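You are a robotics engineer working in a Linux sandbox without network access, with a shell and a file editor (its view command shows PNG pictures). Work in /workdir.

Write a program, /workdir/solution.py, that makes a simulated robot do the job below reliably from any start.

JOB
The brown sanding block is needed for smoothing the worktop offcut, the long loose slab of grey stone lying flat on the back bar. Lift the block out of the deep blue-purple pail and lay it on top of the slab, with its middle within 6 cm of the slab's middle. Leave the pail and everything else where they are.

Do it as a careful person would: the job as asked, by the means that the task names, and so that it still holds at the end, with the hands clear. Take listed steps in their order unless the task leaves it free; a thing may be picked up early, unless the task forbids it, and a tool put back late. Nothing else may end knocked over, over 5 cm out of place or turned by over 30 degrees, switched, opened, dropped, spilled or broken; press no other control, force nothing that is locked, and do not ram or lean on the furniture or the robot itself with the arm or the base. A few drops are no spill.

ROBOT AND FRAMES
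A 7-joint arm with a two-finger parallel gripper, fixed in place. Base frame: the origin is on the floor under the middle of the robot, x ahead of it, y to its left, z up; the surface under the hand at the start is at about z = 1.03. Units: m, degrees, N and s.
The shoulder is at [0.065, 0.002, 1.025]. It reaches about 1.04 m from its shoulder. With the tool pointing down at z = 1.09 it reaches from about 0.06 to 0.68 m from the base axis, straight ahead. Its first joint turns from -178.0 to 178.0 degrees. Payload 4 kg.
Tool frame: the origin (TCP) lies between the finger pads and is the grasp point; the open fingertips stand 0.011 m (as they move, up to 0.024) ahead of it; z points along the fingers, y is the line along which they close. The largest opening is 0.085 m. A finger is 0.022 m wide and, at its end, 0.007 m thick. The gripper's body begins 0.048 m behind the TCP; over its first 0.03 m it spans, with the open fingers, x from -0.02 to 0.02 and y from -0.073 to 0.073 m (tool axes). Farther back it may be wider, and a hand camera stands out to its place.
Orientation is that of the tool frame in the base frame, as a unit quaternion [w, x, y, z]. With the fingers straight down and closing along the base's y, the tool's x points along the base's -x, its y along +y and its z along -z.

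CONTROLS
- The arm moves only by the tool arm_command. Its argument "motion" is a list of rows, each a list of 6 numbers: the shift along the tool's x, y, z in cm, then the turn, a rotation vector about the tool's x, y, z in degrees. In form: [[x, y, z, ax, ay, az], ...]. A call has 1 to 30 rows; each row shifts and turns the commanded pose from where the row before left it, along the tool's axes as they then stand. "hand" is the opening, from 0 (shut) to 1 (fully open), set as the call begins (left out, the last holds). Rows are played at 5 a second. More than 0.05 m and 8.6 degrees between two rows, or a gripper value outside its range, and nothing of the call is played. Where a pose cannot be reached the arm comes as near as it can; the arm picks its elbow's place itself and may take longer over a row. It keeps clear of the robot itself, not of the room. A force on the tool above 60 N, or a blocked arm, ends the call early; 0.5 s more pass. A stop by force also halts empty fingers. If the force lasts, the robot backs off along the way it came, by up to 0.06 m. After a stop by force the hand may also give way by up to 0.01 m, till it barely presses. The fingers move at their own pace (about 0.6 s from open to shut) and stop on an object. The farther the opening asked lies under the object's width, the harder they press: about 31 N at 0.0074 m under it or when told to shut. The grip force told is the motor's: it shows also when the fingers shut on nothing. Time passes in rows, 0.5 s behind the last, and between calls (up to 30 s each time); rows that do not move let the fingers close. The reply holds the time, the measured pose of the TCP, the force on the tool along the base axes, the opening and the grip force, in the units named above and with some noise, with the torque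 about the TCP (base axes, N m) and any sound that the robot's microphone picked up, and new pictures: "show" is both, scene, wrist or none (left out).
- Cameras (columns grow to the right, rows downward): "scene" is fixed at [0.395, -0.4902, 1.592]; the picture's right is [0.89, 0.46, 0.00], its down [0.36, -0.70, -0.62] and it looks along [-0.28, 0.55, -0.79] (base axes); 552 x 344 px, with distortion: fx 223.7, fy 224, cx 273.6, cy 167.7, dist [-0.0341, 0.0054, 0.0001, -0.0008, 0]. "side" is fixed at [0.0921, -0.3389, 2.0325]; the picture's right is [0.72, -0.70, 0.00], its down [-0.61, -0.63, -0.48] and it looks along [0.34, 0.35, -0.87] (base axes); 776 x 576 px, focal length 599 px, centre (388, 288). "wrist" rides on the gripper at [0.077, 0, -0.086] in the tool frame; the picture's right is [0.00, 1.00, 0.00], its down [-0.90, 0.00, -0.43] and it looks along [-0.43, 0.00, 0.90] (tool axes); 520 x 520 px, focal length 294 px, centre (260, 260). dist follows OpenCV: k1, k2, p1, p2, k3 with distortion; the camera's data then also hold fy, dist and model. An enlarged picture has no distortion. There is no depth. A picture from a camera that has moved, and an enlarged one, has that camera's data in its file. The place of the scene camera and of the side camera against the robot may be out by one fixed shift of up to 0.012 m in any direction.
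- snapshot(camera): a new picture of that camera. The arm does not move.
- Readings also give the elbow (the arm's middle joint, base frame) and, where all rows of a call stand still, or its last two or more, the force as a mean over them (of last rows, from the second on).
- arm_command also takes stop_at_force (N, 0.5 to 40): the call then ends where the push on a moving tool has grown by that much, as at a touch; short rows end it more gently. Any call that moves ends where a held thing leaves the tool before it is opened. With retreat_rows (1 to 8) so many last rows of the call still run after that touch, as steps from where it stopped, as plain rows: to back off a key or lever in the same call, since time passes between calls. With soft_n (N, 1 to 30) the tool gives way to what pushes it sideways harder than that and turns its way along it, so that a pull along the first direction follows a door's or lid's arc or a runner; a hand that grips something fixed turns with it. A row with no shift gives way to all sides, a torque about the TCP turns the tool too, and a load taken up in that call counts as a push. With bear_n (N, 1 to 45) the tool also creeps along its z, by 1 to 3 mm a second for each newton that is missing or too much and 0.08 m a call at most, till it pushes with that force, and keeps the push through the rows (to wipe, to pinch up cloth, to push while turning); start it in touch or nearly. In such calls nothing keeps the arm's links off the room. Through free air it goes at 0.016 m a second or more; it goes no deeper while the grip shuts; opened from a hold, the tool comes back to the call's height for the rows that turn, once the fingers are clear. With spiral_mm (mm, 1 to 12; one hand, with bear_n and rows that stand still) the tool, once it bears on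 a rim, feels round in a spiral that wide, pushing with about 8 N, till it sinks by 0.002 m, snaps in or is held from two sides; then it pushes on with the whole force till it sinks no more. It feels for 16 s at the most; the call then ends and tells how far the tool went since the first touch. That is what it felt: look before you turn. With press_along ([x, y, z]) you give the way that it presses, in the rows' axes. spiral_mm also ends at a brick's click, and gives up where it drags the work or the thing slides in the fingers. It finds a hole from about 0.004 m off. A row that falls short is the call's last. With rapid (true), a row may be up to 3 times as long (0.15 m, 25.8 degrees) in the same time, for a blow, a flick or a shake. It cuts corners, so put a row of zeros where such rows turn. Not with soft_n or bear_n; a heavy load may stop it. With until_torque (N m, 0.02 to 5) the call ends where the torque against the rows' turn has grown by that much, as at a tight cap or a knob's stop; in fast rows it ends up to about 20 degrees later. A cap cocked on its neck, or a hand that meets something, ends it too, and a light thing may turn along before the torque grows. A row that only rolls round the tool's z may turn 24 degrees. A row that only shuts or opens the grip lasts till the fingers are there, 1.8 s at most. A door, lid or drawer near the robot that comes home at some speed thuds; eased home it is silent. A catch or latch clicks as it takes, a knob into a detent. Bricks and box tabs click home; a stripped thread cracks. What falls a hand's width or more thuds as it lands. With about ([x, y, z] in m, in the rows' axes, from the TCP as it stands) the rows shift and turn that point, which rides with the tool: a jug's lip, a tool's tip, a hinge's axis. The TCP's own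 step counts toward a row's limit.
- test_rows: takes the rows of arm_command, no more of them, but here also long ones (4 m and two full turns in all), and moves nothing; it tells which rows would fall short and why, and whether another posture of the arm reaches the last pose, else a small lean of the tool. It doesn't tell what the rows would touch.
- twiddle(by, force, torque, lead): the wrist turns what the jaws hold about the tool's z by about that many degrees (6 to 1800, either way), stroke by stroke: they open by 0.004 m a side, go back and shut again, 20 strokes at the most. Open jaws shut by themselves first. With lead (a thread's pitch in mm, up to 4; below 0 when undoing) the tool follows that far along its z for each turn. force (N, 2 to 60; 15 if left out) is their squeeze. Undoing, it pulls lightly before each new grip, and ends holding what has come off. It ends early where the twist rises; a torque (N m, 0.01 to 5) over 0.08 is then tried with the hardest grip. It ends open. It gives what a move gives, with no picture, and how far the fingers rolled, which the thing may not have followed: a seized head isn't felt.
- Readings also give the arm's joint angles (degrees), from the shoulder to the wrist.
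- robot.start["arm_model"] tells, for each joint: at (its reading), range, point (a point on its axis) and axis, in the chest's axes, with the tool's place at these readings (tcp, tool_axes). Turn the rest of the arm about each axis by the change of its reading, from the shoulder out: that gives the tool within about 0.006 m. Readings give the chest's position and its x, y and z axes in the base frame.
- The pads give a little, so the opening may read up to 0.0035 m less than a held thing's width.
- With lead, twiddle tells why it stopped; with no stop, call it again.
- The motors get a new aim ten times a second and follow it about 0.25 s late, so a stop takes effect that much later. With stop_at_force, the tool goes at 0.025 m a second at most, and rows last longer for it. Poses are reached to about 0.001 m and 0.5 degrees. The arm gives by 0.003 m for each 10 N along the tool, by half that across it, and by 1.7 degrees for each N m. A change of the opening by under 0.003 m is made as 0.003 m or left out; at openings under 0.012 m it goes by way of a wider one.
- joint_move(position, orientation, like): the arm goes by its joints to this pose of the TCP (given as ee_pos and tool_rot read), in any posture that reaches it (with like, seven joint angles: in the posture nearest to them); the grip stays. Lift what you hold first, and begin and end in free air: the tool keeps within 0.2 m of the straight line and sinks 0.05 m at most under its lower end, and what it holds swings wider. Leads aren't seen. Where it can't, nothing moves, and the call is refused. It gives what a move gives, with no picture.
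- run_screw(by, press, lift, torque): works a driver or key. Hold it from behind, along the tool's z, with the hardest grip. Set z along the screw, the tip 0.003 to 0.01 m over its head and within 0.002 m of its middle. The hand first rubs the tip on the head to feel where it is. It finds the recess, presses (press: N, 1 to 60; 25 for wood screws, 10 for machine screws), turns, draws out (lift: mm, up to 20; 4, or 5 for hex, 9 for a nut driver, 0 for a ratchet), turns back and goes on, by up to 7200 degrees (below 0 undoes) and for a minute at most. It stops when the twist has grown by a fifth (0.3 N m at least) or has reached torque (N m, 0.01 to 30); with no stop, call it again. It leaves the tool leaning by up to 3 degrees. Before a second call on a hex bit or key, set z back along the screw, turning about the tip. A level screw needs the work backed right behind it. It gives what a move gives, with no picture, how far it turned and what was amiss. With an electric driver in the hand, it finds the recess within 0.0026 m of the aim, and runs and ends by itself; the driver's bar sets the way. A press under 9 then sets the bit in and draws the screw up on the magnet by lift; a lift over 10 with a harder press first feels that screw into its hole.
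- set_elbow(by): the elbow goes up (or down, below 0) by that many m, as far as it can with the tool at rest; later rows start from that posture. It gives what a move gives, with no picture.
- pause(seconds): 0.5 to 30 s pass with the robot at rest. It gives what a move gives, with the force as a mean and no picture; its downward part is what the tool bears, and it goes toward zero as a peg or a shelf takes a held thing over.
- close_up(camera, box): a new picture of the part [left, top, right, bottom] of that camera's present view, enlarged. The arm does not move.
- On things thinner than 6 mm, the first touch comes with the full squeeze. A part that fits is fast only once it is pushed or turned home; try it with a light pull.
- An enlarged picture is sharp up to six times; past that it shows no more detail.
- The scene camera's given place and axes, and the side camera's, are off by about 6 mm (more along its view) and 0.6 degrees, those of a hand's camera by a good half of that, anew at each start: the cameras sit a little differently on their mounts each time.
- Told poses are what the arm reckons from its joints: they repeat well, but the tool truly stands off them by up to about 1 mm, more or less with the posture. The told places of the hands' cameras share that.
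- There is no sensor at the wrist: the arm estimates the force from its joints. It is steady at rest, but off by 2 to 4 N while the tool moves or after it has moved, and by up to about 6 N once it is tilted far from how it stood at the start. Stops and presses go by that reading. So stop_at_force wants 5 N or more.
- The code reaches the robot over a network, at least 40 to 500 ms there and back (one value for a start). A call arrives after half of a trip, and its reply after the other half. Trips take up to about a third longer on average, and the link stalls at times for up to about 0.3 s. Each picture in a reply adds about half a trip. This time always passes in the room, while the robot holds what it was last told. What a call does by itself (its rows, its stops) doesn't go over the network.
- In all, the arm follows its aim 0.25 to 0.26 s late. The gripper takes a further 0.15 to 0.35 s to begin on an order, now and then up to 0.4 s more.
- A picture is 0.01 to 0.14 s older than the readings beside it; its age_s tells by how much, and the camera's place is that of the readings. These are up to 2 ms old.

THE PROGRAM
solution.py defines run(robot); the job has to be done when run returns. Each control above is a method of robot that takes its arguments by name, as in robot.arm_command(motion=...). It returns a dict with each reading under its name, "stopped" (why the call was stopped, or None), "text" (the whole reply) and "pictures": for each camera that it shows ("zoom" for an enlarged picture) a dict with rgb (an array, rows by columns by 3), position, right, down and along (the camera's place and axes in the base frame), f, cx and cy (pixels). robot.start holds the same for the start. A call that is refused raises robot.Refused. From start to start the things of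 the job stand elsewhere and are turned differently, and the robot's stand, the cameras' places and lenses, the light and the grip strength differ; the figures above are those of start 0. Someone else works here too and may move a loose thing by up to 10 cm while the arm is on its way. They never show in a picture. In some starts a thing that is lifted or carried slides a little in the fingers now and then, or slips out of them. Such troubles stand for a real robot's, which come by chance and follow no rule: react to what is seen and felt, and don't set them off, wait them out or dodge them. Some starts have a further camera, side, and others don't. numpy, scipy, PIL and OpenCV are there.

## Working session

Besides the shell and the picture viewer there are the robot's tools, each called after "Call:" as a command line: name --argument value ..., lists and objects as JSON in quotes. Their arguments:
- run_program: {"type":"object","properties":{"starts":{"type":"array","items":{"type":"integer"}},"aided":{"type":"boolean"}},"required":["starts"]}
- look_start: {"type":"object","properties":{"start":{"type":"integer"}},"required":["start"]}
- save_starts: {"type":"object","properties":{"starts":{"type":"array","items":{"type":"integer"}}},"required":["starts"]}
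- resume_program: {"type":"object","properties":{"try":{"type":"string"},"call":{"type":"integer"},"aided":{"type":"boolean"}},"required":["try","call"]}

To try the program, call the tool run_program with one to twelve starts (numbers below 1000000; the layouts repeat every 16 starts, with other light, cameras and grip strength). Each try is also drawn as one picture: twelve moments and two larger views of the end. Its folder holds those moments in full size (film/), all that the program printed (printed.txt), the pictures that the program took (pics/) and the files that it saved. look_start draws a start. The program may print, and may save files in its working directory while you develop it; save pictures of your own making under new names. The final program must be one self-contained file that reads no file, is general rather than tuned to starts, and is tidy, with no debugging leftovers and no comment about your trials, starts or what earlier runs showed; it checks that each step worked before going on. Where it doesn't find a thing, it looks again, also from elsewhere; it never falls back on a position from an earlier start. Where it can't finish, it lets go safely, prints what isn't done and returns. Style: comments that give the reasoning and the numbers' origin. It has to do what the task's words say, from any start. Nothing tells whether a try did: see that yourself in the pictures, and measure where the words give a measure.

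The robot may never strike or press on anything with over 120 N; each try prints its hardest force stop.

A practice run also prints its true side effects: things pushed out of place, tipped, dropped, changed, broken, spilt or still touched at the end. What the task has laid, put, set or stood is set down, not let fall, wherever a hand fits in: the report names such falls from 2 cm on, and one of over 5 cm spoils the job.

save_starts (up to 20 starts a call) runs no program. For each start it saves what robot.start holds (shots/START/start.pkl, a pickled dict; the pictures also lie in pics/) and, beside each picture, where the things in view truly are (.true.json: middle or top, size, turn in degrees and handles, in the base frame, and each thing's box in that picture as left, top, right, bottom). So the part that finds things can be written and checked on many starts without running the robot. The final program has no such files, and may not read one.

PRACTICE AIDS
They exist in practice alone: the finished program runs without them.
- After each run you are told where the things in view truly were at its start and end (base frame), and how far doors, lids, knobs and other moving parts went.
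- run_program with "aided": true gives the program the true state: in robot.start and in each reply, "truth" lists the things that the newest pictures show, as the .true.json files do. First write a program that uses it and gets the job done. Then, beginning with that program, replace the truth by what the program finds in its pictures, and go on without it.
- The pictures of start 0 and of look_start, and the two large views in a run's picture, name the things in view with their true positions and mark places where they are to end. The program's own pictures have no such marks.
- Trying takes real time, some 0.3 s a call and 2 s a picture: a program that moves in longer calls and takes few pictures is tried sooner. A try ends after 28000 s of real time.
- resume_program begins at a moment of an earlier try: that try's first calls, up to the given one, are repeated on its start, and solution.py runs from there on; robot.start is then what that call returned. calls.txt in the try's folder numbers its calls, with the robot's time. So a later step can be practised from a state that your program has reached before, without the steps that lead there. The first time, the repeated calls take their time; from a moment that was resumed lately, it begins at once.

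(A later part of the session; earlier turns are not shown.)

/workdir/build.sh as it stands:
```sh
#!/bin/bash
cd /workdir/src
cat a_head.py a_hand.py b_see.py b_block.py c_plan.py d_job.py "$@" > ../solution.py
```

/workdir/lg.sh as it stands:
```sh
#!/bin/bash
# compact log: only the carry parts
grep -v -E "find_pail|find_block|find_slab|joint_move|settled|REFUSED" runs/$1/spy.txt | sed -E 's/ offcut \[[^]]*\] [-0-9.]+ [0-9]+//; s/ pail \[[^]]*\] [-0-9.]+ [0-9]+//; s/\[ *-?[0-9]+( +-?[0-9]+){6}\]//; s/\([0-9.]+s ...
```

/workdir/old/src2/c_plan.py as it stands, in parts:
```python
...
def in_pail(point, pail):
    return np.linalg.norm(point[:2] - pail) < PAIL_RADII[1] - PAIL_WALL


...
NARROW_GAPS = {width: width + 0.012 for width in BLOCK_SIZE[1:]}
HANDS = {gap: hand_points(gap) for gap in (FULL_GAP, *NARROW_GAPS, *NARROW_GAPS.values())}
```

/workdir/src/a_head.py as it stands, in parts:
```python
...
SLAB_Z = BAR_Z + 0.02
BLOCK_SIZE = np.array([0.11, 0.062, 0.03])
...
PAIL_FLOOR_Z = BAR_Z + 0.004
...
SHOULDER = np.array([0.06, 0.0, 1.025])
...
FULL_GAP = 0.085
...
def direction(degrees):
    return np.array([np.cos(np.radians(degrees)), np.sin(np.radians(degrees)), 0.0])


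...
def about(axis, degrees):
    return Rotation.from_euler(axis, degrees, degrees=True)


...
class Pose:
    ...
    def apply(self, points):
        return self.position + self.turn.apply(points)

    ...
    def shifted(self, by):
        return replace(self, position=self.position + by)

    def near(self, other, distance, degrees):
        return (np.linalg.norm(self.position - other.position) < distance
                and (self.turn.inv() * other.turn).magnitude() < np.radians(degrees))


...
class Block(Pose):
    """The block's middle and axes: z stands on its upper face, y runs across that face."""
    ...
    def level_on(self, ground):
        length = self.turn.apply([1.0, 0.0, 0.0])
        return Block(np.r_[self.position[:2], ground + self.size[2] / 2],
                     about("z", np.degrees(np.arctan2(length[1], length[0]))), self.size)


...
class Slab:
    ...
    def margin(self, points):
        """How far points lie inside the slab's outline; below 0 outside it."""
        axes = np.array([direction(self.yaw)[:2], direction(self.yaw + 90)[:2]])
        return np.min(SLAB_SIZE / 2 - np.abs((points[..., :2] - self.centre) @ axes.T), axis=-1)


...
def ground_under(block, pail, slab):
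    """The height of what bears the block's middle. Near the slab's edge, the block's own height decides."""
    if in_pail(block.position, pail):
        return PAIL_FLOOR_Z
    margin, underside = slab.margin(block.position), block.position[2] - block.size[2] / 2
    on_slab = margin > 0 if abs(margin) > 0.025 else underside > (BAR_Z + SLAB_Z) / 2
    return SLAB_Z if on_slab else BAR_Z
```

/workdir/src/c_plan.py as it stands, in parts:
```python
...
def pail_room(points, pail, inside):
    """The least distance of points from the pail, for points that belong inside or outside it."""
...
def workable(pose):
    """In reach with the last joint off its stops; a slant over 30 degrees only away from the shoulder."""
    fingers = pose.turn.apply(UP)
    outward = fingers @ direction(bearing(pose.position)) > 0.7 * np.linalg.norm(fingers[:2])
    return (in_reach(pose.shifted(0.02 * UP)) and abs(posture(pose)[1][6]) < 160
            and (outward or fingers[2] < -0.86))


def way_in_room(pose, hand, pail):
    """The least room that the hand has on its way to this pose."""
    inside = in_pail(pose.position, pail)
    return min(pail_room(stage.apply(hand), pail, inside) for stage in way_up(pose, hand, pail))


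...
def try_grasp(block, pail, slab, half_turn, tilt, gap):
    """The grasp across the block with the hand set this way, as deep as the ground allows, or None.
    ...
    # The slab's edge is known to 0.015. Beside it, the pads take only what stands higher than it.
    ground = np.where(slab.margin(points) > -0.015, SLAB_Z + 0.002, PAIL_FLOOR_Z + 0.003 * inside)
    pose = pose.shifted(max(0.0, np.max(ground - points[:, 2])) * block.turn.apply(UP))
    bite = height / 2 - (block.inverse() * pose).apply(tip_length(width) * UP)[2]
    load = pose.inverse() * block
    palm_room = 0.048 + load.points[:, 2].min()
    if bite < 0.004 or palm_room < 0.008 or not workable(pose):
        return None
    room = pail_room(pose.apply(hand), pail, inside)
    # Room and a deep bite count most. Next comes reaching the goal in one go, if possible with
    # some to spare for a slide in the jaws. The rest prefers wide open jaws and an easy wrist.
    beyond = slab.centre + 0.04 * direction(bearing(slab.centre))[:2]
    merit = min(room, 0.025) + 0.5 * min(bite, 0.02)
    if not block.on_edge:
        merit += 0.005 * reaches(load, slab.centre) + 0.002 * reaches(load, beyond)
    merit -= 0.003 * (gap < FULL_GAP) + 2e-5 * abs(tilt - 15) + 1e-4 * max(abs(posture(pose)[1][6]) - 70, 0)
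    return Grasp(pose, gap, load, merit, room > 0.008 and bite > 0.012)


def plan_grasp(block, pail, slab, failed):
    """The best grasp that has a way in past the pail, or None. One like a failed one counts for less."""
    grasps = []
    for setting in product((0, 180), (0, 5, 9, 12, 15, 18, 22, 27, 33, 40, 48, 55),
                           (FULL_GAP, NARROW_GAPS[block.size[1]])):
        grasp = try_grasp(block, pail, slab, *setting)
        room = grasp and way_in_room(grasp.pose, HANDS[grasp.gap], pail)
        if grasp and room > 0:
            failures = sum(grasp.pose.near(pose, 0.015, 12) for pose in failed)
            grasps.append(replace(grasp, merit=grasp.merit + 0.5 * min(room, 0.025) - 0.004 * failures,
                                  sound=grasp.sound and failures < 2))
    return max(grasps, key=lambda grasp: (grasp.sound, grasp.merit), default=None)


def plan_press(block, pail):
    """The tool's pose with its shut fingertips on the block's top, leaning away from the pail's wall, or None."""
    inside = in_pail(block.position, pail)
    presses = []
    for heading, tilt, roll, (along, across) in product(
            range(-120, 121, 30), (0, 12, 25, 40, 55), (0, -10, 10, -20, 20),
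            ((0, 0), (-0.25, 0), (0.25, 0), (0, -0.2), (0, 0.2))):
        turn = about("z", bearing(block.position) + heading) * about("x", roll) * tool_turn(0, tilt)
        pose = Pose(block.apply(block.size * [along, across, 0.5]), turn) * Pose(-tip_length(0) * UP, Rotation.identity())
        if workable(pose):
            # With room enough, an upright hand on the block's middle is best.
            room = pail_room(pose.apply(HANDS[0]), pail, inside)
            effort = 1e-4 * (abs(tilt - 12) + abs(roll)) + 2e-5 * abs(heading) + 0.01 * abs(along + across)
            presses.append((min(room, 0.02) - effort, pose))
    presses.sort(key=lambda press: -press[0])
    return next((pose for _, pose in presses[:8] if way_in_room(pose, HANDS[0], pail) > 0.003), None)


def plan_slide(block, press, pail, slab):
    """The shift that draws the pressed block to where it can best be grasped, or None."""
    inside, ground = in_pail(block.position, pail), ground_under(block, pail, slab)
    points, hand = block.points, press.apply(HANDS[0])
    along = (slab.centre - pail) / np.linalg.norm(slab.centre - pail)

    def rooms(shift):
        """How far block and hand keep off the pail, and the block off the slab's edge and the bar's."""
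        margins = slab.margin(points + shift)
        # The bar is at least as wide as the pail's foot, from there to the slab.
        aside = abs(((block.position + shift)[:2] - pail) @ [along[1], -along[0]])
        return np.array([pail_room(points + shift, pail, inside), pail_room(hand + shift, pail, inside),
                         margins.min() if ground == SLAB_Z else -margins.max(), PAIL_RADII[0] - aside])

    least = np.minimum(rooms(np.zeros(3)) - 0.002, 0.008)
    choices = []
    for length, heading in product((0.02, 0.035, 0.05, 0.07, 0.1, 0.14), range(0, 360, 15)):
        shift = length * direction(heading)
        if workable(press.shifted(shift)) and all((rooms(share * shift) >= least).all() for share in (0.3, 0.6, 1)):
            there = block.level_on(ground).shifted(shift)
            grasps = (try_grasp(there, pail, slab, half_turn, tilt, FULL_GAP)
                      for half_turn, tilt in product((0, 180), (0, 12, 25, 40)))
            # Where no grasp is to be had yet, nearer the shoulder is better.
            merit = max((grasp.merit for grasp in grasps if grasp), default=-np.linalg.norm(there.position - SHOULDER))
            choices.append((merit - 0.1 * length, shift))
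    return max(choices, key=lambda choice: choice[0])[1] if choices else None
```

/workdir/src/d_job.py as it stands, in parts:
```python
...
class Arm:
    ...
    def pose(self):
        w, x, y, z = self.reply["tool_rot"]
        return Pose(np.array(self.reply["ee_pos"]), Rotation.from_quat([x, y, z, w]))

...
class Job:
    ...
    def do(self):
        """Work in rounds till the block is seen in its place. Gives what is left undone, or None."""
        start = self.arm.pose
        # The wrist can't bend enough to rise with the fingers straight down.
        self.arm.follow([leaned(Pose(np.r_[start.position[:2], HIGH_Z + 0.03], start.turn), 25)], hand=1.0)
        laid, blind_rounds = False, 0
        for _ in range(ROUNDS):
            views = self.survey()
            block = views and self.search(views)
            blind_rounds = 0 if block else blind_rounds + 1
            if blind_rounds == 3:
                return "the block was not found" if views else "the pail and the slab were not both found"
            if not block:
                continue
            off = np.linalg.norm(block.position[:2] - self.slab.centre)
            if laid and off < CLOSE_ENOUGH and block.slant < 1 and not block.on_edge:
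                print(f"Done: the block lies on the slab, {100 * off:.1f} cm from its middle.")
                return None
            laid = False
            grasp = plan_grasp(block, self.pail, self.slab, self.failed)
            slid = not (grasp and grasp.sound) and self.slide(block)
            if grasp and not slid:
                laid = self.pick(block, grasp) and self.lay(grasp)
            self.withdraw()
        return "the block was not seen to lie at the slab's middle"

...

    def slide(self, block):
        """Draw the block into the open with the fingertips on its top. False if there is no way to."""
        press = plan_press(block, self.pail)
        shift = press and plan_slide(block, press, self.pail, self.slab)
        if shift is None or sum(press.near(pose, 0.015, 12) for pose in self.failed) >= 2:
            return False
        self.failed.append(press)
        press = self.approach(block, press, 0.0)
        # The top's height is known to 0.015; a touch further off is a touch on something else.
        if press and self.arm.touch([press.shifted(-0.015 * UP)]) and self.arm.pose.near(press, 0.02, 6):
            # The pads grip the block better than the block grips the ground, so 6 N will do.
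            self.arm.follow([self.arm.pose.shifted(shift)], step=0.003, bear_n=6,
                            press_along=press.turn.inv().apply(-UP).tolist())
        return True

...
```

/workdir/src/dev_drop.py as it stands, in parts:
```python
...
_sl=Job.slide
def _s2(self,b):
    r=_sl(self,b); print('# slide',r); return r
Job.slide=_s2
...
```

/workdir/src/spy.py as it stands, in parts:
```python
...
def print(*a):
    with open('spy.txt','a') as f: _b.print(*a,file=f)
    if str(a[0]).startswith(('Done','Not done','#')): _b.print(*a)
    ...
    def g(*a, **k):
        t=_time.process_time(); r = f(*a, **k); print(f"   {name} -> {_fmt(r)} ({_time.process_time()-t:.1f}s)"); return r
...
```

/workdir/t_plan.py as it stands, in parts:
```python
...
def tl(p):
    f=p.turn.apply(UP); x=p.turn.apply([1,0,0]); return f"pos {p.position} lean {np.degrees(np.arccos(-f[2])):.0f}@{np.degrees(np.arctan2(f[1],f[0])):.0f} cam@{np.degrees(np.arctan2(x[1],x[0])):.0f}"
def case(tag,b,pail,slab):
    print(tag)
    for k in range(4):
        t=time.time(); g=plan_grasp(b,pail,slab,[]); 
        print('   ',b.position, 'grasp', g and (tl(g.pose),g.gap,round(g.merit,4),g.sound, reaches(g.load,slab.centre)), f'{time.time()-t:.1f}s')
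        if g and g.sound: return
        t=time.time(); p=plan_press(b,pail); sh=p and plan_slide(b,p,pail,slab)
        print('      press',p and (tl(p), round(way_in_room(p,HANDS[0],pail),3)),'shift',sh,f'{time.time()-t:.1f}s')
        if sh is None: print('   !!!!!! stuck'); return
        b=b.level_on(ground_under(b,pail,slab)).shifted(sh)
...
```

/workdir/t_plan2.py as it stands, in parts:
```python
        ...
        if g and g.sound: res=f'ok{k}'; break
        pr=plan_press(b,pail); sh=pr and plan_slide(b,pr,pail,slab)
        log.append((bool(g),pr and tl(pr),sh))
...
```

View /workdir/my/v3.png

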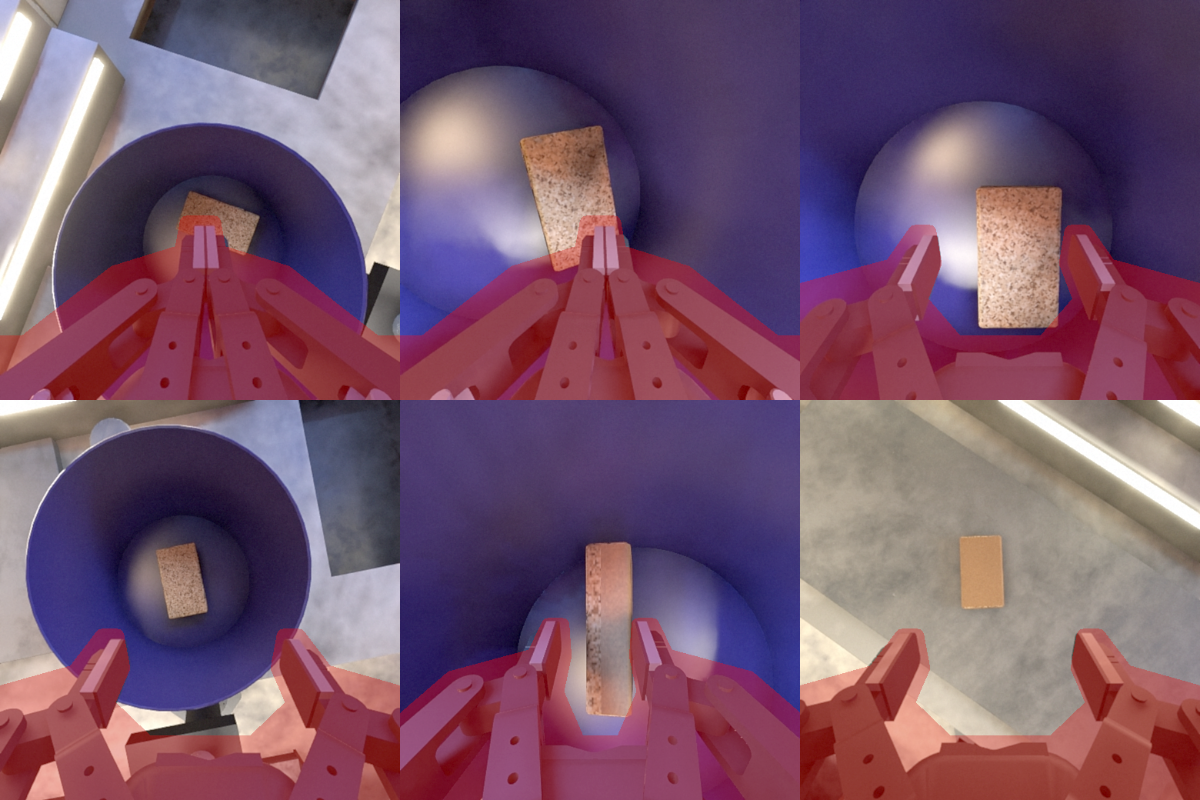

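```bash
cd /workdir && cat > ed.py <<'E'
def sub(path, old, new, count=1):
    s=open(path).read()
    assert s.count(old)>=1, (path, old)
    open(path,'w').write(s.replace(old,new,count))
def cut(path, a, b, new):
    s=open(path).read(); i=s.index(a); j=s.index(b,i) if b else len(s)
    open(path,'w').write(s[:i]+new+s[j:]); return s[i:j]
E
python3 - <<'E'
exec(open('/workdir/ed.py').read())
P='/workdir/src/c_plan.py'
sub(P,'''    room = pail_room(pose.apply(hand), pail, inside)
    # Room and''','''    room = way_in_room(pose, hand, pail)
    if room < 0:
        return None
    # Room and''')
cut(P,'def plan_grasp','def plan_press','''def plan_grasp(block, pail, slab, failed):
    """The best grasp, or None. One like a failed one counts for less."""
    grasps = []
    for setting in product((0, 180), (0, 5, 9, 12, 15, 18, 22, 27, 33, 40, 48, 55),
                           (FULL_GAP, NARROW_GAPS[block.size[1]])):
        grasp = try_grasp(block, pail, slab, *setting)
        if grasp:
            failures = sum(grasp.pose.near(pose, 0.015, 12) for pose in failed)
            grasps.append(replace(grasp, merit=grasp.merit - 0.004 * failures, sound=grasp.sound and failures < 2))
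    return max(grasps, key=lambda grasp: (grasp.sound, grasp.merit), default=None)


''')
cut(P,'def plan_slide',None,'''def plan_slide(block, press, pail, slab, to_beat):
    """The shift that draws the pressed block to the best grasp, or None if that has no more merit than to_beat."""
    inside, ground = in_pail(block.position, pail), ground_under(block, pail, slab)
    points, hand = block.points, press.apply(HANDS[0])
    along = (slab.centre - pail) / np.linalg.norm(slab.centre - pail)

    def rooms(shift):
        """How far block and hand keep off the pail, and the block off the slab's edge and the bar's."""
        margins = slab.margin(points + shift)
        # Pail and slab stand on the bar, 0.11 and 0.17 to either side of the line between them.
        aside = abs(((block.position + shift)[:2] - pail) @ [along[1], -along[0]])
        return np.array([pail_room(points + shift, pail, inside), pail_room(hand + shift, pail, inside),
                         margins.min() if ground == SLAB_Z else -margins.max(), 0.14 - aside])

    least = np.minimum(rooms(np.zeros(3)) - 0.002, 0.008)
    best = None
    for length, heading in product((0.02, 0.035, 0.05, 0.07, 0.1, 0.14), range(0, 360, 15)):
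        shift = length * direction(heading)
        if workable(press.shifted(shift)) and all((rooms(share * shift) >= least).all() for share in (0.3, 0.6, 1)):
            there = block.level_on(ground).shifted(shift)
            grasps = filter(None, (try_grasp(there, pail, slab, half_turn, tilt, FULL_GAP)
                                   for half_turn, tilt in product((0, 180), (0, 12, 22, 40))))
            # Where no grasp is to be had yet, it helps to get nearer the shoulder, or the pail's middle.
            far = np.linalg.norm(there.position[:2] - (pail if inside else SHOULDER[:2]))
            merit = max((grasp.merit for grasp in grasps), default=-far) - 0.1 * length
            if merit > to_beat:
                best, to_beat = shift, merit
    return best
''')
D='/workdir/src/d_job.py'
sub(D,'slid = not (grasp and grasp.sound) and self.slide(block)','slid = not (grasp and grasp.sound) and self.slide(block, grasp.merit if grasp else -np.inf)')
sub(D,'''    def slide(self, block):
        """Draw the block into the open with the fingertips on its top. False if there is no way to."""''','''    def slide(self, block, to_beat):
        """With the fingertips on its top, draw the block to a grasp of more merit. False if there is no way to."""''')
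sub(D,'plan_slide(block, press, self.pail, self.slab)','plan_slide(block, press, self.pail, self.slab, to_beat)')
sub('/workdir/src/dev_drop.py','''def _s2(self,b):
    r=_sl(self,b)''','''def _s2(self,b,m):
    r=_sl(self,b,m)''')
sub('/workdir/t_plan.py','plan_slide(b,p,pail,slab)','plan_slide(b,p,pail,slab,g.merit if g else -np.inf)')
sub('/workdir/t_plan2.py','plan_slide(b,pr,pail,slab)','plan_slide(b,pr,pail,slab,g.merit if g else -np.inf)')
E
./build.sh spy.py dev_drop.py && cat > t_plan3.py <<'E'
exec(open('t_plan.py').read().split("if __name__")[0])
L=[((.459,-.33),(.504,.295),3),((.49,-.2),(.501,.374),-6),((.54,-.089),(.556,.549),9),((.59,-.064),(.548,.703),5),((.59,-.24),(.63,.36),0)]
rng=np.random.default_rng(1); stats={}; worst=0
for it in range(150):
    c,s,yaw=L[rng.integers(len(L))]; pail=np.array(c); slab=Slab(np.array(s),yaw)
    size=BLOCK_SIZE[[[0,1,2],[0,2,1],[1,2,0]][rng.choice(3,p=[.75,.2,.05])]]
    while True:
        b=Block(np.r_[pail+rng.uniform(-.08,.08,2),0],about('z',rng.uniform(-90,90)),size).level_on(PAIL_FLOOR_Z)
        if pail_room(b.points,pail,True)>-0.008: break
    b0=b; log=[]; res='many'
    for k in range(5):
        t=time.time(); g=plan_grasp(b,pail,slab,[])
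        if g and g.sound: res=f'ok{k}'; break
        pr=plan_press(b,pail); sh=pr and plan_slide(b,pr,pail,slab,g.merit if g else -np.inf); worst=max(worst,time.time()-t)
        log.append((bool(g),pr and tl(pr),sh))
        if sh is None: res='weak' if g else 'stuck'; break
        b=b.shifted(sh*0.93)
    stats[res]=stats.get(res,0)+1
    if res not in('ok0','ok1','ok2'):
        l=b0.turn.apply([1,0,0]); print(res,c,'block',b0.position[:2]-pail,size[2],round(np.degrees(np.arctan2(l[1],l[0]))),'pailroom',round(pail_room(b0.points,pail,True),3)); [print('     ',x) for x in log]
print(stats,worst)
E
(python3 t_plan2.py | cut -c1-200 > my/p2.txt) & python3 t_plan3.py; wait; cat my/p2.txt
```

```text
{'ok1': 64, 'ok0': 84, 'ok2': 2} 2.6958200931549072
ok2 (0.59, -0.064) (0.548, 0.703) block [0.61  0.699 1.065] 0.03 -37 pailroom 0.591 slab 0.17
      (False, 'pos [0.598 0.683 1.094] lean 55@52 cam@52', array([-0.099, -0.099,  0.   ]))
      (False, 'pos [0.505 0.592 1.102] lean 25@53 cam@53', array([-0.036, -0.135,  0.   ]))
ok2 (0.59, -0.064) (0.548, 0.703) block [0.634 0.703 1.065] 0.03 -58 pailroom 0.59 slab 0.137
      (False, 'pos [0.621 0.688 1.094] lean 55@51 cam@51', array([-0.099, -0.099,  0.   ]))
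      (False, 'pos [0.525 0.592 1.098] lean 40@52 cam@52', array([-0.07 , -0.121,  0.   ]))
ok2 (0.59, -0.064) (0.548, 0.703) block [0.634 0.679 1.065] 0.03 -17 pailroom 0.587 slab 0.149
      (False, 'pos [0.621 0.664 1.094] lean 55@50 cam@50', array([-0.099, -0.099,  0.   ]))
      (False, 'pos [0.529 0.572 1.102] lean 25@51 cam@51', array([-0.026, -0.097,  0.   ]))
{'ok0': 163, 'ok1': 27, 'ok2': 3}<string>:5: RuntimeWarning: invalid value encountered in arccos
```

Call:
run_program --starts '[28,41,42,43,44,45,46,47,48,49,50,51]' --aided true

```text
start 28: the program ran to its end; ended at 224 s after 99 calls; force stops 0; side effects: none; picture: runs/010_start28/film.png
truly, at the start (base frame, m): sanding block middle [0.59, -0.072, 1.049], turned 0.0 degrees; worktop offcut middle [0.682, 0.508, 1.04], turned 1.0 degrees; purple pail middle [0.59, -0.072, 1.12], turned 0.0 degrees
truly, at the end (base frame, m): sanding block middle [0.68, 0.508, 1.065], turned -141.0 degrees; worktop offcut middle [0.682, 0.508, 1.04], turned 1.0 degrees
# found Block([ 0.589 -0.073  1.049] yaw 0 slant 0.0 h 0.03) true ([0.59, -0.072, 1.049], 0.0, 0)
# drop rim [0.033 0.11  0.   ] 7 0 [0.619 0.036 1.322] True
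# found Block([0.704 0.164 1.065] yaw 72 slant 0.0 h 0.03) true ([0.705, 0.165, 1.065], -108.0, 180)
# found Block([0.645 0.348 1.065] yaw 31 slant 0.0 h 0.03) true ([0.646, 0.349, 1.065], -149.0, 180)
# found Block([0.679 0.507 1.065] yaw 39 slant 0.0 h 0.03) true ([0.68, 0.508, 1.065], -141.0, 180)
Done: the block lies on the slab, 0.5 cm from its middle.

start 41: the program ran to its end; ended at 201 s after 93 calls; force stops 0; side effects: none; picture: runs/010_start41/film.png
truly, at the start (base frame, m): sanding block middle [0.482, -0.23, 1.049], turned 0.0 degrees; worktop offcut middle [0.58, 0.342, 1.04], turned -5.0 degrees; purple pail middle [0.482, -0.23, 1.12], turned 0.0 degrees; tape roll middle [0.702, -0.17, 1.056], turned 0.0 degrees
truly, at the end (base frame, m): sanding block middle [0.58, 0.347, 1.065], turned 33.0 degrees; worktop offcut middle [0.58, 0.342, 1.04], turned -5.0 degrees
# found Block([ 0.483 -0.231  1.049] yaw 0 slant 0.0 h 0.03) true ([0.482, -0.23, 1.049], 0.0, 0)
# drop in [-0.061  0.011  0.   ] 34 0 [ 0.42  -0.222  1.323] True
# found Block([ 0.45  -0.21   1.049] yaw 79 slant 0.0 h 0.03) true ([0.449, -0.21, 1.049], 79.0, 0)
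# slide True
# found Block([ 0.469 -0.21   1.049] yaw 79 slant 0.0 h 0.03) true ([0.468, -0.209, 1.049], 79.0, 0)
# found Block([0.582 0.347 1.065] yaw 34 slant 0.0 h 0.03) true ([0.58, 0.347, 1.065], 33.0, 0)
Done: the block lies on the slab, 0.2 cm from its middle.

start 42: the program ran to its end; ended at 285 s after 139 calls; force stops 0; side effects: none; picture: runs/010_start42/film.png
truly, at the start (base frame, m): sanding block middle [0.59, -0.24, 1.049], turned 0.0 degrees; worktop offcut middle [0.63, 0.36, 1.04], turned 0.0 degrees
truly, at the end (base frame, m): sanding block middle [0.633, 0.356, 1.065], turned 32.0 degrees; worktop offcut middle [0.63, 0.36, 1.04], turned 0.0 degrees
# found Block([ 0.59  -0.241  1.049] yaw -0 slant 0.0 h 0.03) true ([0.59, -0.24, 1.049], 0.0, 0)
# found Block([ 0.594 -0.293  1.049] yaw -3 slant 0.0 h 0.03) true ([0.594, -0.292, 1.049], -3.0, 0)
# slide True
# found Block([ 0.603 -0.259  1.049] yaw 0 slant 0.0 h 0.03) true ([0.603, -0.259, 1.049], 1.0, 0)
# drop in [0.043 0.01  0.   ] 19 0 [ 0.632 -0.234  1.344] True
# found Block([ 0.609 -0.212  1.049] yaw 71 slant 0.0 h 0.03) true ([0.609, -0.212, 1.049], 71.0, 0)
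# found Block([0.638 0.053 1.065] yaw 59 slant 0.0 h 0.03) true ([0.637, 0.053, 1.065], 59.0, 0)
# found Block([0.633 0.355 1.065] yaw 32 slant 0.0 h 0.03) true ([0.633, 0.356, 1.065], 32.0, 0)
Done: the block lies on the slab, 0.1 cm from its middle.

start 43: the program ran to its end; ended at 260 s after 133 calls; force stops 0; side effects: none; picture: runs/010_start43/film.png
truly, at the start (base frame, m): sanding block middle [0.489, -0.28, 1.049], turned 0.0 degrees; worktop offcut middle [0.502, 0.321, 1.04], turned -3.0 degrees; purple pail middle [0.489, -0.28, 1.12], turned 0.0 degrees; tape roll middle [0.709, -0.22, 1.056], turned 0.0 degrees
truly, at the end (base frame, m): sanding block middle [0.495, 0.317, 1.065], turned -143.0 degrees; worktop offcut middle [0.502, 0.321, 1.04], turned -3.0 degrees
# found Block([ 0.491 -0.276  1.049] yaw -0 slant 0.0 h 0.03) true ([0.489, -0.28, 1.049], 0.0, 0)
# drop rim [0.015 0.153 0.   ] 27 0 [ 0.505 -0.124  1.341] True
# found Block([ 0.609 -0.114  1.055] yaw 45 slant 11.9 h 0.03) true ([0.608, -0.119, 1.061], -134.0, 16)
# slide True
# found Block([ 0.623 -0.11   1.054] yaw 46 slant 14.3 h 0.03) true ([0.621, -0.116, 1.062], -134.0, 17)
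# slide False
# found Block([ 0.622 -0.11   1.056] yaw 46 slant 10.5 h 0.03) true ([0.621, -0.116, 1.062], -134.0, 17)
# slide True
# found Block([ 0.619 -0.099  1.065] yaw 44 slant 0.0 h 0.03) true ([0.619, -0.104, 1.065], -135.0, 0)
# found Block([0.493 0.321 1.065] yaw 37 slant 0.0 h 0.03) true ([0.495, 0.317, 1.065], -143.0, 0)
Done: the block lies on the slab, 0.6 cm from its middle.

start 44: the program ran to its end; ended at 404 s after 203 calls; force stops 0; side effects: none; picture: runs/010_start44/film.png
truly, at the start (base frame, m): sanding block middle [0.59, -0.072, 1.049], turned 0.0 degrees; worktop offcut middle [0.682, 0.508, 1.04], turned 1.0 degrees
truly, at the end (base frame, m): sanding block middle [0.674, 0.482, 1.065], turned 38.0 degrees; worktop offcut middle [0.682, 0.508, 1.04], turned 1.0 degrees
# found Block([ 0.59  -0.066  1.049] yaw -1 slant 0.0 h 0.03) true ([0.59, -0.072, 1.049], 0.0, 0)
# drop inedge [0.008 0.003 0.   ] 5 -67 [ 0.598 -0.064  1.372] True
# found Block([ 0.614 -0.112  1.049] yaw 20 slant 0.0 h 0.03) true ([0.614, -0.118, 1.049], 21.0, 0)
# slide True
# found Block([ 0.596 -0.08   1.049] yaw 21 slant 0.0 h 0.03) true ([0.596, -0.086, 1.049], 22.0, 0)
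# found Block([0.635 0.345 1.065] yaw 31 slant 0.0 h 0.03) true ([0.638, 0.34, 1.065], 32.0, 0)
# found Block([0.658 0.451 1.065] yaw 36 slant 0.0 h 0.03) true ([0.662, 0.447, 1.065], 37.0, 0)
# found Block([0.672 0.485 1.065] yaw 36 slant 0.0 h 0.03) true ([0.677, 0.482, 1.065], 37.0, 0)
# found Block([0.652 0.465 1.065] yaw 38 slant 0.0 h 0.03) true ([0.657, 0.462, 1.065], 38.0, 0)
# found Block([0.67  0.485 1.065] yaw 38 slant 0.0 h 0.03) true ([0.674, 0.482, 1.065], 38.0, 0)
Done: the block lies on the slab, 2.2 cm from its middle.

start 45: the program ran to its end; ended at 243 s after 118 calls; force stops 0; side effects: none; picture: runs/010_start45/film.png
truly, at the start (base frame, m): sanding block middle [0.49, -0.208, 1.049], turned 0.0 degrees; worktop offcut middle [0.509, 0.443, 1.04], turned -172.0 degrees
truly, at the end (base frame, m): sanding block middle [0.51, 0.438, 1.065], turned 44.0 degrees; worktop offcut middle [0.509, 0.443, 1.04], turned -172.0 degrees
# found Block([ 0.488 -0.212  1.049] yaw 0 slant 0.0 h 0.03) true ([0.49, -0.208, 1.049], 0.0, 0)
# drop rim [-0.009  0.106  0.   ] 0 0 [ 0.477 -0.105  1.342] True
# found Block([ 0.483 -0.251  1.049] yaw -35 slant 0.0 h 0.03) true ([0.485, -0.247, 1.049], -36.0, 180)
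# slide True
# found Block([ 0.497 -0.237  1.049] yaw -36 slant 0.0 h 0.03) true ([0.499, -0.234, 1.049], -36.0, 180)
# found Block([0.516 0.433 1.065] yaw 45 slant 0.0 h 0.03) true ([0.513, 0.436, 1.065], 45.0, 180)
# found Block([0.513 0.434 1.065] yaw 44 slant 0.0 h 0.03) true ([0.51, 0.438, 1.065], 44.0, 180)
Done: the block lies on the slab, 0.2 cm from its middle.

start 46: the program ran to its end; ended at 176 s after 67 calls; force stops 0; side effects: sanding block was dropped, not set down; sanding block was let fall 12 cm into its place; picture: runs/010_start46/film.png
truly, at the start (base frame, m): sanding block middle [0.54, -0.246, 1.049], turned 0.0 degrees; worktop offcut middle [0.501, 0.329, 1.04], turned -6.0 degrees; purple pail middle [0.54, -0.246, 1.12], turned 0.0 degrees; tape roll middle [0.76, -0.186, 1.056], turned 0.0 degrees
truly, at the end (base frame, m): sanding block middle [0.499, 0.329, 1.065], turned 37.0 degrees; worktop offcut middle [0.501, 0.329, 1.04], turned -6.0 degrees
# found Block([ 0.541 -0.248  1.049] yaw 0 slant 0.0 h 0.03) true ([0.54, -0.246, 1.049], 0.0, 0)
# drop far [-0.036  0.576  0.   ] -41 0 [0.501 0.328 1.223] True
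# found Block([0.506 0.327 1.065] yaw -45 slant 0.0 h 0.03) true ([0.504, 0.327, 1.065], -45.0, 0)
# found Block([0.501 0.329 1.065] yaw 37 slant 0.0 h 0.03) true ([0.499, 0.329, 1.065], 37.0, 0)
Done: the block lies on the slab, 0.5 cm from its middle.

start 47: the program ran to its end; ended at 154 s after 70 calls; force stops 0; side effects: none; picture: runs/010_start47/film.png
truly, at the start (base frame, m): sanding block middle [0.54, -0.214, 1.049], turned 0.0 degrees; worktop offcut middle [0.58, 0.386, 1.04], turned 0.0 degrees; purple pail middle [0.54, -0.214, 1.12], turned 0.0 degrees; tape roll middle [0.76, -0.154, 1.056], turned 0.0 degrees
truly, at the end (base frame, m): sanding block middle [0.579, 0.381, 1.065], turned 37.0 degrees; worktop offcut middle [0.58, 0.386, 1.04], turned 0.0 degrees
# found Block([ 0.535 -0.211  1.049] yaw -0 slant 0.0 h 0.03) true ([0.54, -0.214, 1.049], 0.0, 0)
# drop rim [0.019 0.127 0.   ] -40 0 [ 0.555 -0.076  1.322] True
# found Block([0.696 0.027 1.065] yaw -1 slant 0.0 h 0.03) true ([0.702, 0.026, 1.065], 0.0, 180)
# found Block([0.574 0.379 1.065] yaw 36 slant 0.0 h 0.03) true ([0.579, 0.381, 1.065], 37.0, 180)
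Done: the block lies on the slab, 0.4 cm from its middle.

start 48: the program ran to its end; ended at 229 s after 121 calls; force stops 0; side effects: none; picture: runs/010_start48/film.png
truly, at the start (base frame, m): sanding block middle [0.459, -0.33, 1.049], turned 0.0 degrees; worktop offcut middle [0.504, 0.295, 1.04], turned 3.0 degrees; purple pail middle [0.459, -0.33, 1.12], turned 0.0 degrees
truly, at the end (base frame, m): sanding block middle [0.503, 0.296, 1.065], turned 34.0 degrees; worktop offcut middle [0.504, 0.295, 1.04], turned 3.0 degrees
# found Block([ 0.458 -0.33   1.049] yaw 0 slant 0.0 h 0.03) true ([0.459, -0.33, 1.049], 0.0, 0)
# drop edge [0.043 0.228 0.   ] -11 74 [ 0.498 -0.1    1.403] True
# found Block([ 0.485 -0.03   1.065] yaw -26 slant 0.0 h 0.03) true ([0.485, -0.029, 1.065], -26.0, 0)
# found Block([ 0.483 -0.033  1.065] yaw -27 slant 0.0 h 0.03) true ([0.484, -0.032, 1.065], -26.0, 0)
# found Block([0.499 0.173 1.065] yaw 13 slant 0.0 h 0.03) true ([0.499, 0.174, 1.065], 14.0, 0)
# found Block([0.503 0.295 1.065] yaw 34 slant 0.0 h 0.03) true ([0.503, 0.296, 1.065], 34.0, 0)
Done: the block lies on the slab, 0.6 cm from its middle.

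start 49: the program ran to its end; ended at 305 s after 136 calls; force stops 0; side effects: none; picture: runs/010_start49/film.png
truly, at the start (base frame, m): sanding block middle [0.49, -0.2, 1.049], turned 0.0 degrees; worktop offcut middle [0.501, 0.374, 1.04], turned -6.0 degrees; purple pail middle [0.49, -0.2, 1.12], turned 0.0 degrees
truly, at the end (base frame, m): sanding block middle [0.501, 0.375, 1.065], turned 40.0 degrees; worktop offcut middle [0.501, 0.374, 1.04], turned -6.0 degrees
# found Block([ 0.495 -0.202  1.049] yaw -0 slant 0.0 h 0.03) true ([0.49, -0.2, 1.049], 0.0, 0)
# found Block([ 0.466 -0.207  1.049] yaw -1 slant 0.0 h 0.03) true ([0.46, -0.205, 1.049], -1.0, 0)
# drop in [0.053 0.019 0.   ] -47 0 [ 0.545 -0.183  1.34 ] True
# found Block([ 0.455 -0.239  1.049] yaw -46 slant 0.0 h 0.03) true ([0.449, -0.237, 1.049], -46.0, 180)
# slide True
# found Block([ 0.503 -0.226  1.049] yaw -41 slant 0.0 h 0.03) true ([0.497, -0.224, 1.049], -41.0, 180)
# found Block([0.506 0.378 1.065] yaw 40 slant 0.0 h 0.03) true ([0.501, 0.374, 1.065], 40.0, 180)
# found Block([0.506 0.379 1.065] yaw 40 slant 0.0 h 0.03) true ([0.501, 0.375, 1.065], 40.0, 180)
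Done: the block lies on the slab, 0.2 cm from its middle.

start 50: the program ran to its end; ended at 254 s after 120 calls; force stops 0; side effects: none; picture: runs/010_start50/film.png
truly, at the start (base frame, m): sanding block middle [0.54, -0.089, 1.049], turned 0.0 degrees; worktop offcut middle [0.556, 0.549, 1.04], turned -171.0 degrees; purple pail middle [0.54, -0.089, 1.12], turned 0.0 degrees; tape roll middle [0.76, -0.029, 1.056], turned 0.0 degrees
truly, at the end (base frame, m): sanding block middle [0.559, 0.547, 1.065], turned -133.0 degrees; worktop offcut middle [0.556, 0.549, 1.04], turned -171.0 degrees
# found Block([ 0.537 -0.088  1.049] yaw -0 slant 0.0 h 0.03) true ([0.54, -0.089, 1.049], 0.0, 0)
# drop in [ 0.054 -0.039  0.   ] -59 0 [ 0.59  -0.126  1.323] True
# found Block([ 0.536 -0.043  1.049] yaw 11 slant 0.0 h 0.03) true ([0.538, -0.044, 1.049], -169.0, 180)
# slide True
# found Block([ 0.552 -0.073  1.049] yaw 7 slant 0.0 h 0.03) true ([0.555, -0.074, 1.049], -173.0, 180)
# found Block([0.563 0.529 1.065] yaw 47 slant 0.0 h 0.03) true ([0.565, 0.531, 1.065], -133.0, 180)
# found Block([0.557 0.545 1.065] yaw 47 slant 0.0 h 0.03) true ([0.559, 0.547, 1.065], -133.0, 180)
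Done: the block lies on the slab, 0.4 cm from its middle.

start 51: the program ran to its end; ended at 224 s after 118 calls; force stops 0; side effects: none; picture: runs/010_start51/film.png
truly, at the start (base frame, m): sanding block middle [0.54, -0.163, 1.049], turned 0.0 degrees; worktop offcut middle [0.599, 0.526, 1.04], turned 3.0 degrees; purple pail middle [0.54, -0.163, 1.12], turned 0.0 degrees; tape roll middle [0.76, -0.103, 1.056], turned 0.0 degrees
truly, at the end (base frame, m): sanding block middle [0.595, 0.522, 1.065], turned -136.0 degrees; worktop offcut middle [0.599, 0.526, 1.04], turned 3.0 degrees
# found Block([ 0.539 -0.165  1.049] yaw 0 slant 0.0 h 0.03) true ([0.54, -0.163, 1.049], 0.0, 0)
# drop rim [0.004 0.157 0.   ] -56 0 [ 0.54  -0.009  1.323] True
# found Block([0.556 0.043 1.045] yaw -29 slant 0.0 h 0.03) true ([0.555, 0.045, 1.054], 151.0, 19)
# found Block([0.556 0.043 1.045] yaw -29 slant 0.0 h 0.03) true ([0.555, 0.045, 1.054], 151.0, 19)
# found Block([0.553 0.039 1.045] yaw -28 slant 0.0 h 0.03) true ([0.553, 0.04, 1.045], 152.0, 0)
# found Block([0.596 0.519 1.065] yaw 44 slant 0.0 h 0.03) true ([0.595, 0.522, 1.065], -136.0, 0)
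Done: the block lies on the slab, 0.4 cm from its middle.
```

```bash
cd /workdir && for s in 46 45 49; do echo "== $s"; ./lg.sh 010_start$s 170 | grep -v -E "plan_grasp|follow_block|plan_spot" | tail -n 26; done
```

```text
== 46
35 snapshot block [0.504, 0.327, 1.065] -45.0 0
37 snapshot block [0.504, 0.327, 1.065] -45.0 0
38 ac 3 {} t 105.9 [0.4722, 0.2694, 1.3006]  F [0.3, -2.2, 0.8] gap 0.0852 0.0 
39 snapshot block [0.504, 0.327, 1.065] -45.0 0
# found Block([0.506 0.327 1.065] yaw -45 slant 0.0 h 0.03) true ([0.504, 0.327, 1.065], -45.0, 0)
40 ac 18 {'hand': 1.0} t 111.8 [0.5072, 0.3268, 1.1649]  F [0.9, -1.2, 3.2] gap 0.0852 0.1 
41 ac 1 {'saf': 8} t 112.9 [0.5059, 0.3273, 1.1653]  F [1.8, -1.0, 1.5] gap 0.0852 0.0 
42 snapshot block [0.504, 0.327, 1.065] -45.0 0
43 ac 2 {'saf': 8} t 116.2 [0.5065, 0.3265, 1.1257]  F [0.8, -1.5, 1.0] gap 0.0852 0.0 
44 snapshot block [0.504, 0.327, 1.065] -45.0 0
45 ac 1 {'saf': 8} t 118.7 [0.507, 0.3233, 1.1059]  F [1.0, -1.8, 1.5] gap 0.0852 0.1 
   approach -> Pose([0.507 0.323 1.071] z [-0.  0. -1.] x [ 0.708 -0.706 -0.   ]) 
46 ac 9 {'saf': 7} t 121.4 [0.5068, 0.3234, 1.0702]  F [-0.8, -2.6, 2.3] gap 0.0852 0.1 
47 ac 1 {'hand': 0.0} t 123.7 [0.507, 0.3231, 1.071]  F [0.3, -1.4, 1.7] gap 0.062 35.8 
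   pick -> True 
48 ac 5 {} t 125.8 [0.5076, 0.3227, 1.1649]  F [0.8, -1.3, 0.9] gap 0.062 35.5 
49 snapshot block [0.504, 0.326, 1.16] -45.0 1
   check -> Block([0.002 0.001 0.007] yaw -0 slant 179.2 h 0.03) 
50 ac 18 {} t 131.0 [0.5033, 0.3326, 1.1489]  F [1.5, -0.9, 0.8] gap 0.062 35.7 
51 snapshot block [0.5, 0.33, 1.144] 36.0 1
   check -> Block([0.003 0.001 0.007] yaw 0 slant 179.2 h 0.03) 
52 ac 30 {'saf': 6} t 138.6 [0.5024, 0.3315, 1.0707]  F [-1.0, -2.0, 1.7] gap 0.062 35.5 STOP stopped in row 30: the force on the tool changed by as much as was asked; t
   lower -> True 
53 ac 1 {'hand': 1.0} t 140.2 [0.5025, 0.3316, 1.0706]  F [0.0, -1.9, 1.7] gap 0.0852 0.1 
   lay -> True 
# found Block([0.501 0.329 1.065] yaw 37 slant 0.0 h 0.03) true ([0.499, 0.329, 1.065], 37.0, 0)
== 45
69 ac 1 {'hand': 0.0} t 144.8 [0.4971, -0.2346, 1.0591]  F [0.1, -0.9, 2.0] gap 0.0622 32.2 
   pick -> True 
70 ac 15 {} t 148.4 [0.4879, -0.2135, 1.3137]  F [-0.1, -0.7, -0.9] gap 0.0622 31.6 
71 snapshot block [0.489, -0.215, 1.303] -37.0 180
   check -> Block([-0.003  0.002  0.01 ] yaw 0 slant 160.2 h 0.03) 
72 ac 30 {} t 155.3 [0.5091, 0.4359, 1.1515]  F [-0.8, -1.0, 0.0] gap 0.0622 32.2 
73 ac 1 {} t 156.1 [0.509, 0.4362, 1.1512]  F [-0.8, -1.1, -0.2] gap 0.0622 31.8 
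74 snapshot block [0.51, 0.437, 1.141] 44.0 178
   check -> Block([-0.003  0.002  0.01 ] yaw 0 slant 158.9 h 0.03) 
75 ac 30 {'saf': 6} t 160.8 [0.5092, 0.438, 1.106]  F [-1.4, 0.5, 4.0] gap 0.0 21.9 STOP stopped in row 20: the force on the tool changed by as much as was asked; t
   lower -> False 
76 ac 1 {'hand': 1.0} t 162.8 [0.5091, 0.4379, 1.1057]  F [-0.4, 0.1, -0.1] gap 0.0851 0.1 
   lay -> False 
# found Block([0.516 0.433 1.065] yaw 45 slant 0.0 h 0.03) true ([0.513, 0.436, 1.065], 45.0, 180)
   pick -> True 
99 ac 5 {} t 204.4 [0.514, 0.4334, 1.1687]  F [-0.9, -0.2, -0.9] gap 0.0622 31.9 
100 snapshot block [0.515, 0.434, 1.157] 45.0 180
   check -> Block([-0.001  0.002  0.012] yaw -0 slant 166.2 h 0.03) 
101 ac 2 {} t 205.6 [0.5096, 0.4365, 1.1508]  F [-0.8, 0.0, -1.3] gap 0.0622 31.8 
102 snapshot block [0.51, 0.437, 1.139] 44.0 180
   check -> Block([-0.001  0.002  0.011] yaw -0 slant 166.0 h 0.03) 
103 ac 30 {'saf': 6} t 212.3 [0.5096, 0.4372, 1.0767]  F [-1.6, -1.0, 0.5] gap 0.0622 31.9 STOP stopped in row 29: the force on the tool changed by as much as was asked; 
   lower -> True 
104 ac 1 {'hand': 1.0} t 213.5 [0.5096, 0.4373, 1.0767]  F [-1.4, -0.9, 0.2] gap 0.0847 0.0 
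   lay -> True 
# found Block([0.513 0.434 1.065] yaw 44 slant 0.0 h 0.03) true ([0.51, 0.438, 1.065], 44.0, 180)
== 49
87 ac 9 {'saf': 7} t 200.5 [0.5, -0.2268, 1.0584]  F [-2.3, -1.9, 0.9] gap 0.0852 0.1 
88 ac 1 {'hand': 0.0} t 202.6 [0.5, -0.2267, 1.0587]  F [-2.3, -1.9, 1.1] gap 0.0621 22.0 
   pick -> True 
89 ac 14 {} t 206.2 [0.4976, -0.2058, 1.3132]  F [-2.2, -3.6, -0.1] gap 0.0621 21.9 
90 snapshot block [0.495, -0.204, 1.303] -41.0 180
   check -> Block([-0.003  0.     0.01 ] yaw 0 slant 160.4 h 0.03) 
91 ac 30 {} t 213.3 [0.5025, 0.3773, 1.1533]  F [-1.2, -1.8, 1.5] gap 0.0621 22.2 
92 snapshot block [0.5, 0.375, 1.14] 40.0 178
   check -> Block([-0.004  0.001  0.014] yaw 0 slant 162.8 h 0.03) 
93 ac 30 {'saf': 6} t 217.3 [0.5049, 0.3768, 1.1094]  F [1.4, -1.1, -0.2] gap 0.0512 0.0 STOP stopped in row 16: the held thing left the tool; the commanded pose is now 
   lower -> False 
94 ac 1 {'hand': 1.0} t 219.7 [0.505, 0.3767, 1.109]  F [1.6, -1.2, 0.1] gap 0.0852 0.0 
   lay -> False 
# found Block([0.506 0.378 1.065] yaw 40 slant 0.0 h 0.03) true ([0.501, 0.374, 1.065], 40.0, 180)
   pick -> True 
117 ac 5 {} t 264.8 [0.5044, 0.3769, 1.1671]  F [-0.4, -0.1, -1.8] gap 0.0621 21.4 
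118 snapshot block [0.501, 0.374, 1.16] 40.0 180
   check -> Block([-0.001  0.001  0.008] yaw -0 slant 165.7 h 0.03) 
119 ac 2 {} t 266.4 [0.5051, 0.3776, 1.1508]  F [-0.3, -1.0, 1.1] gap 0.0621 21.8 
120 snapshot block [0.502, 0.374, 1.143] 40.0 179
   check -> Block([-0.001  0.001  0.008] yaw -0 slant 165.9 h 0.03) 
121 ac 30 {'saf': 6} t 273.6 [0.505, 0.3779, 1.073]  F [-0.2, -1.4, 2.7] gap 0.0621 21.6 STOP stopped in row 30: the force on the tool changed by as much as was asked; t
   lower -> True 
122 ac 1 {'hand': 1.0} t 275.1 [0.505, 0.3779, 1.0729]  F [0.6, -0.8, 1.1] gap 0.0852 0.0 
   lay -> True 
# found Block([0.506 0.379 1.065] yaw 40 slant 0.0 h 0.03) true ([0.501, 0.375, 1.065], 40.0, 180)
```

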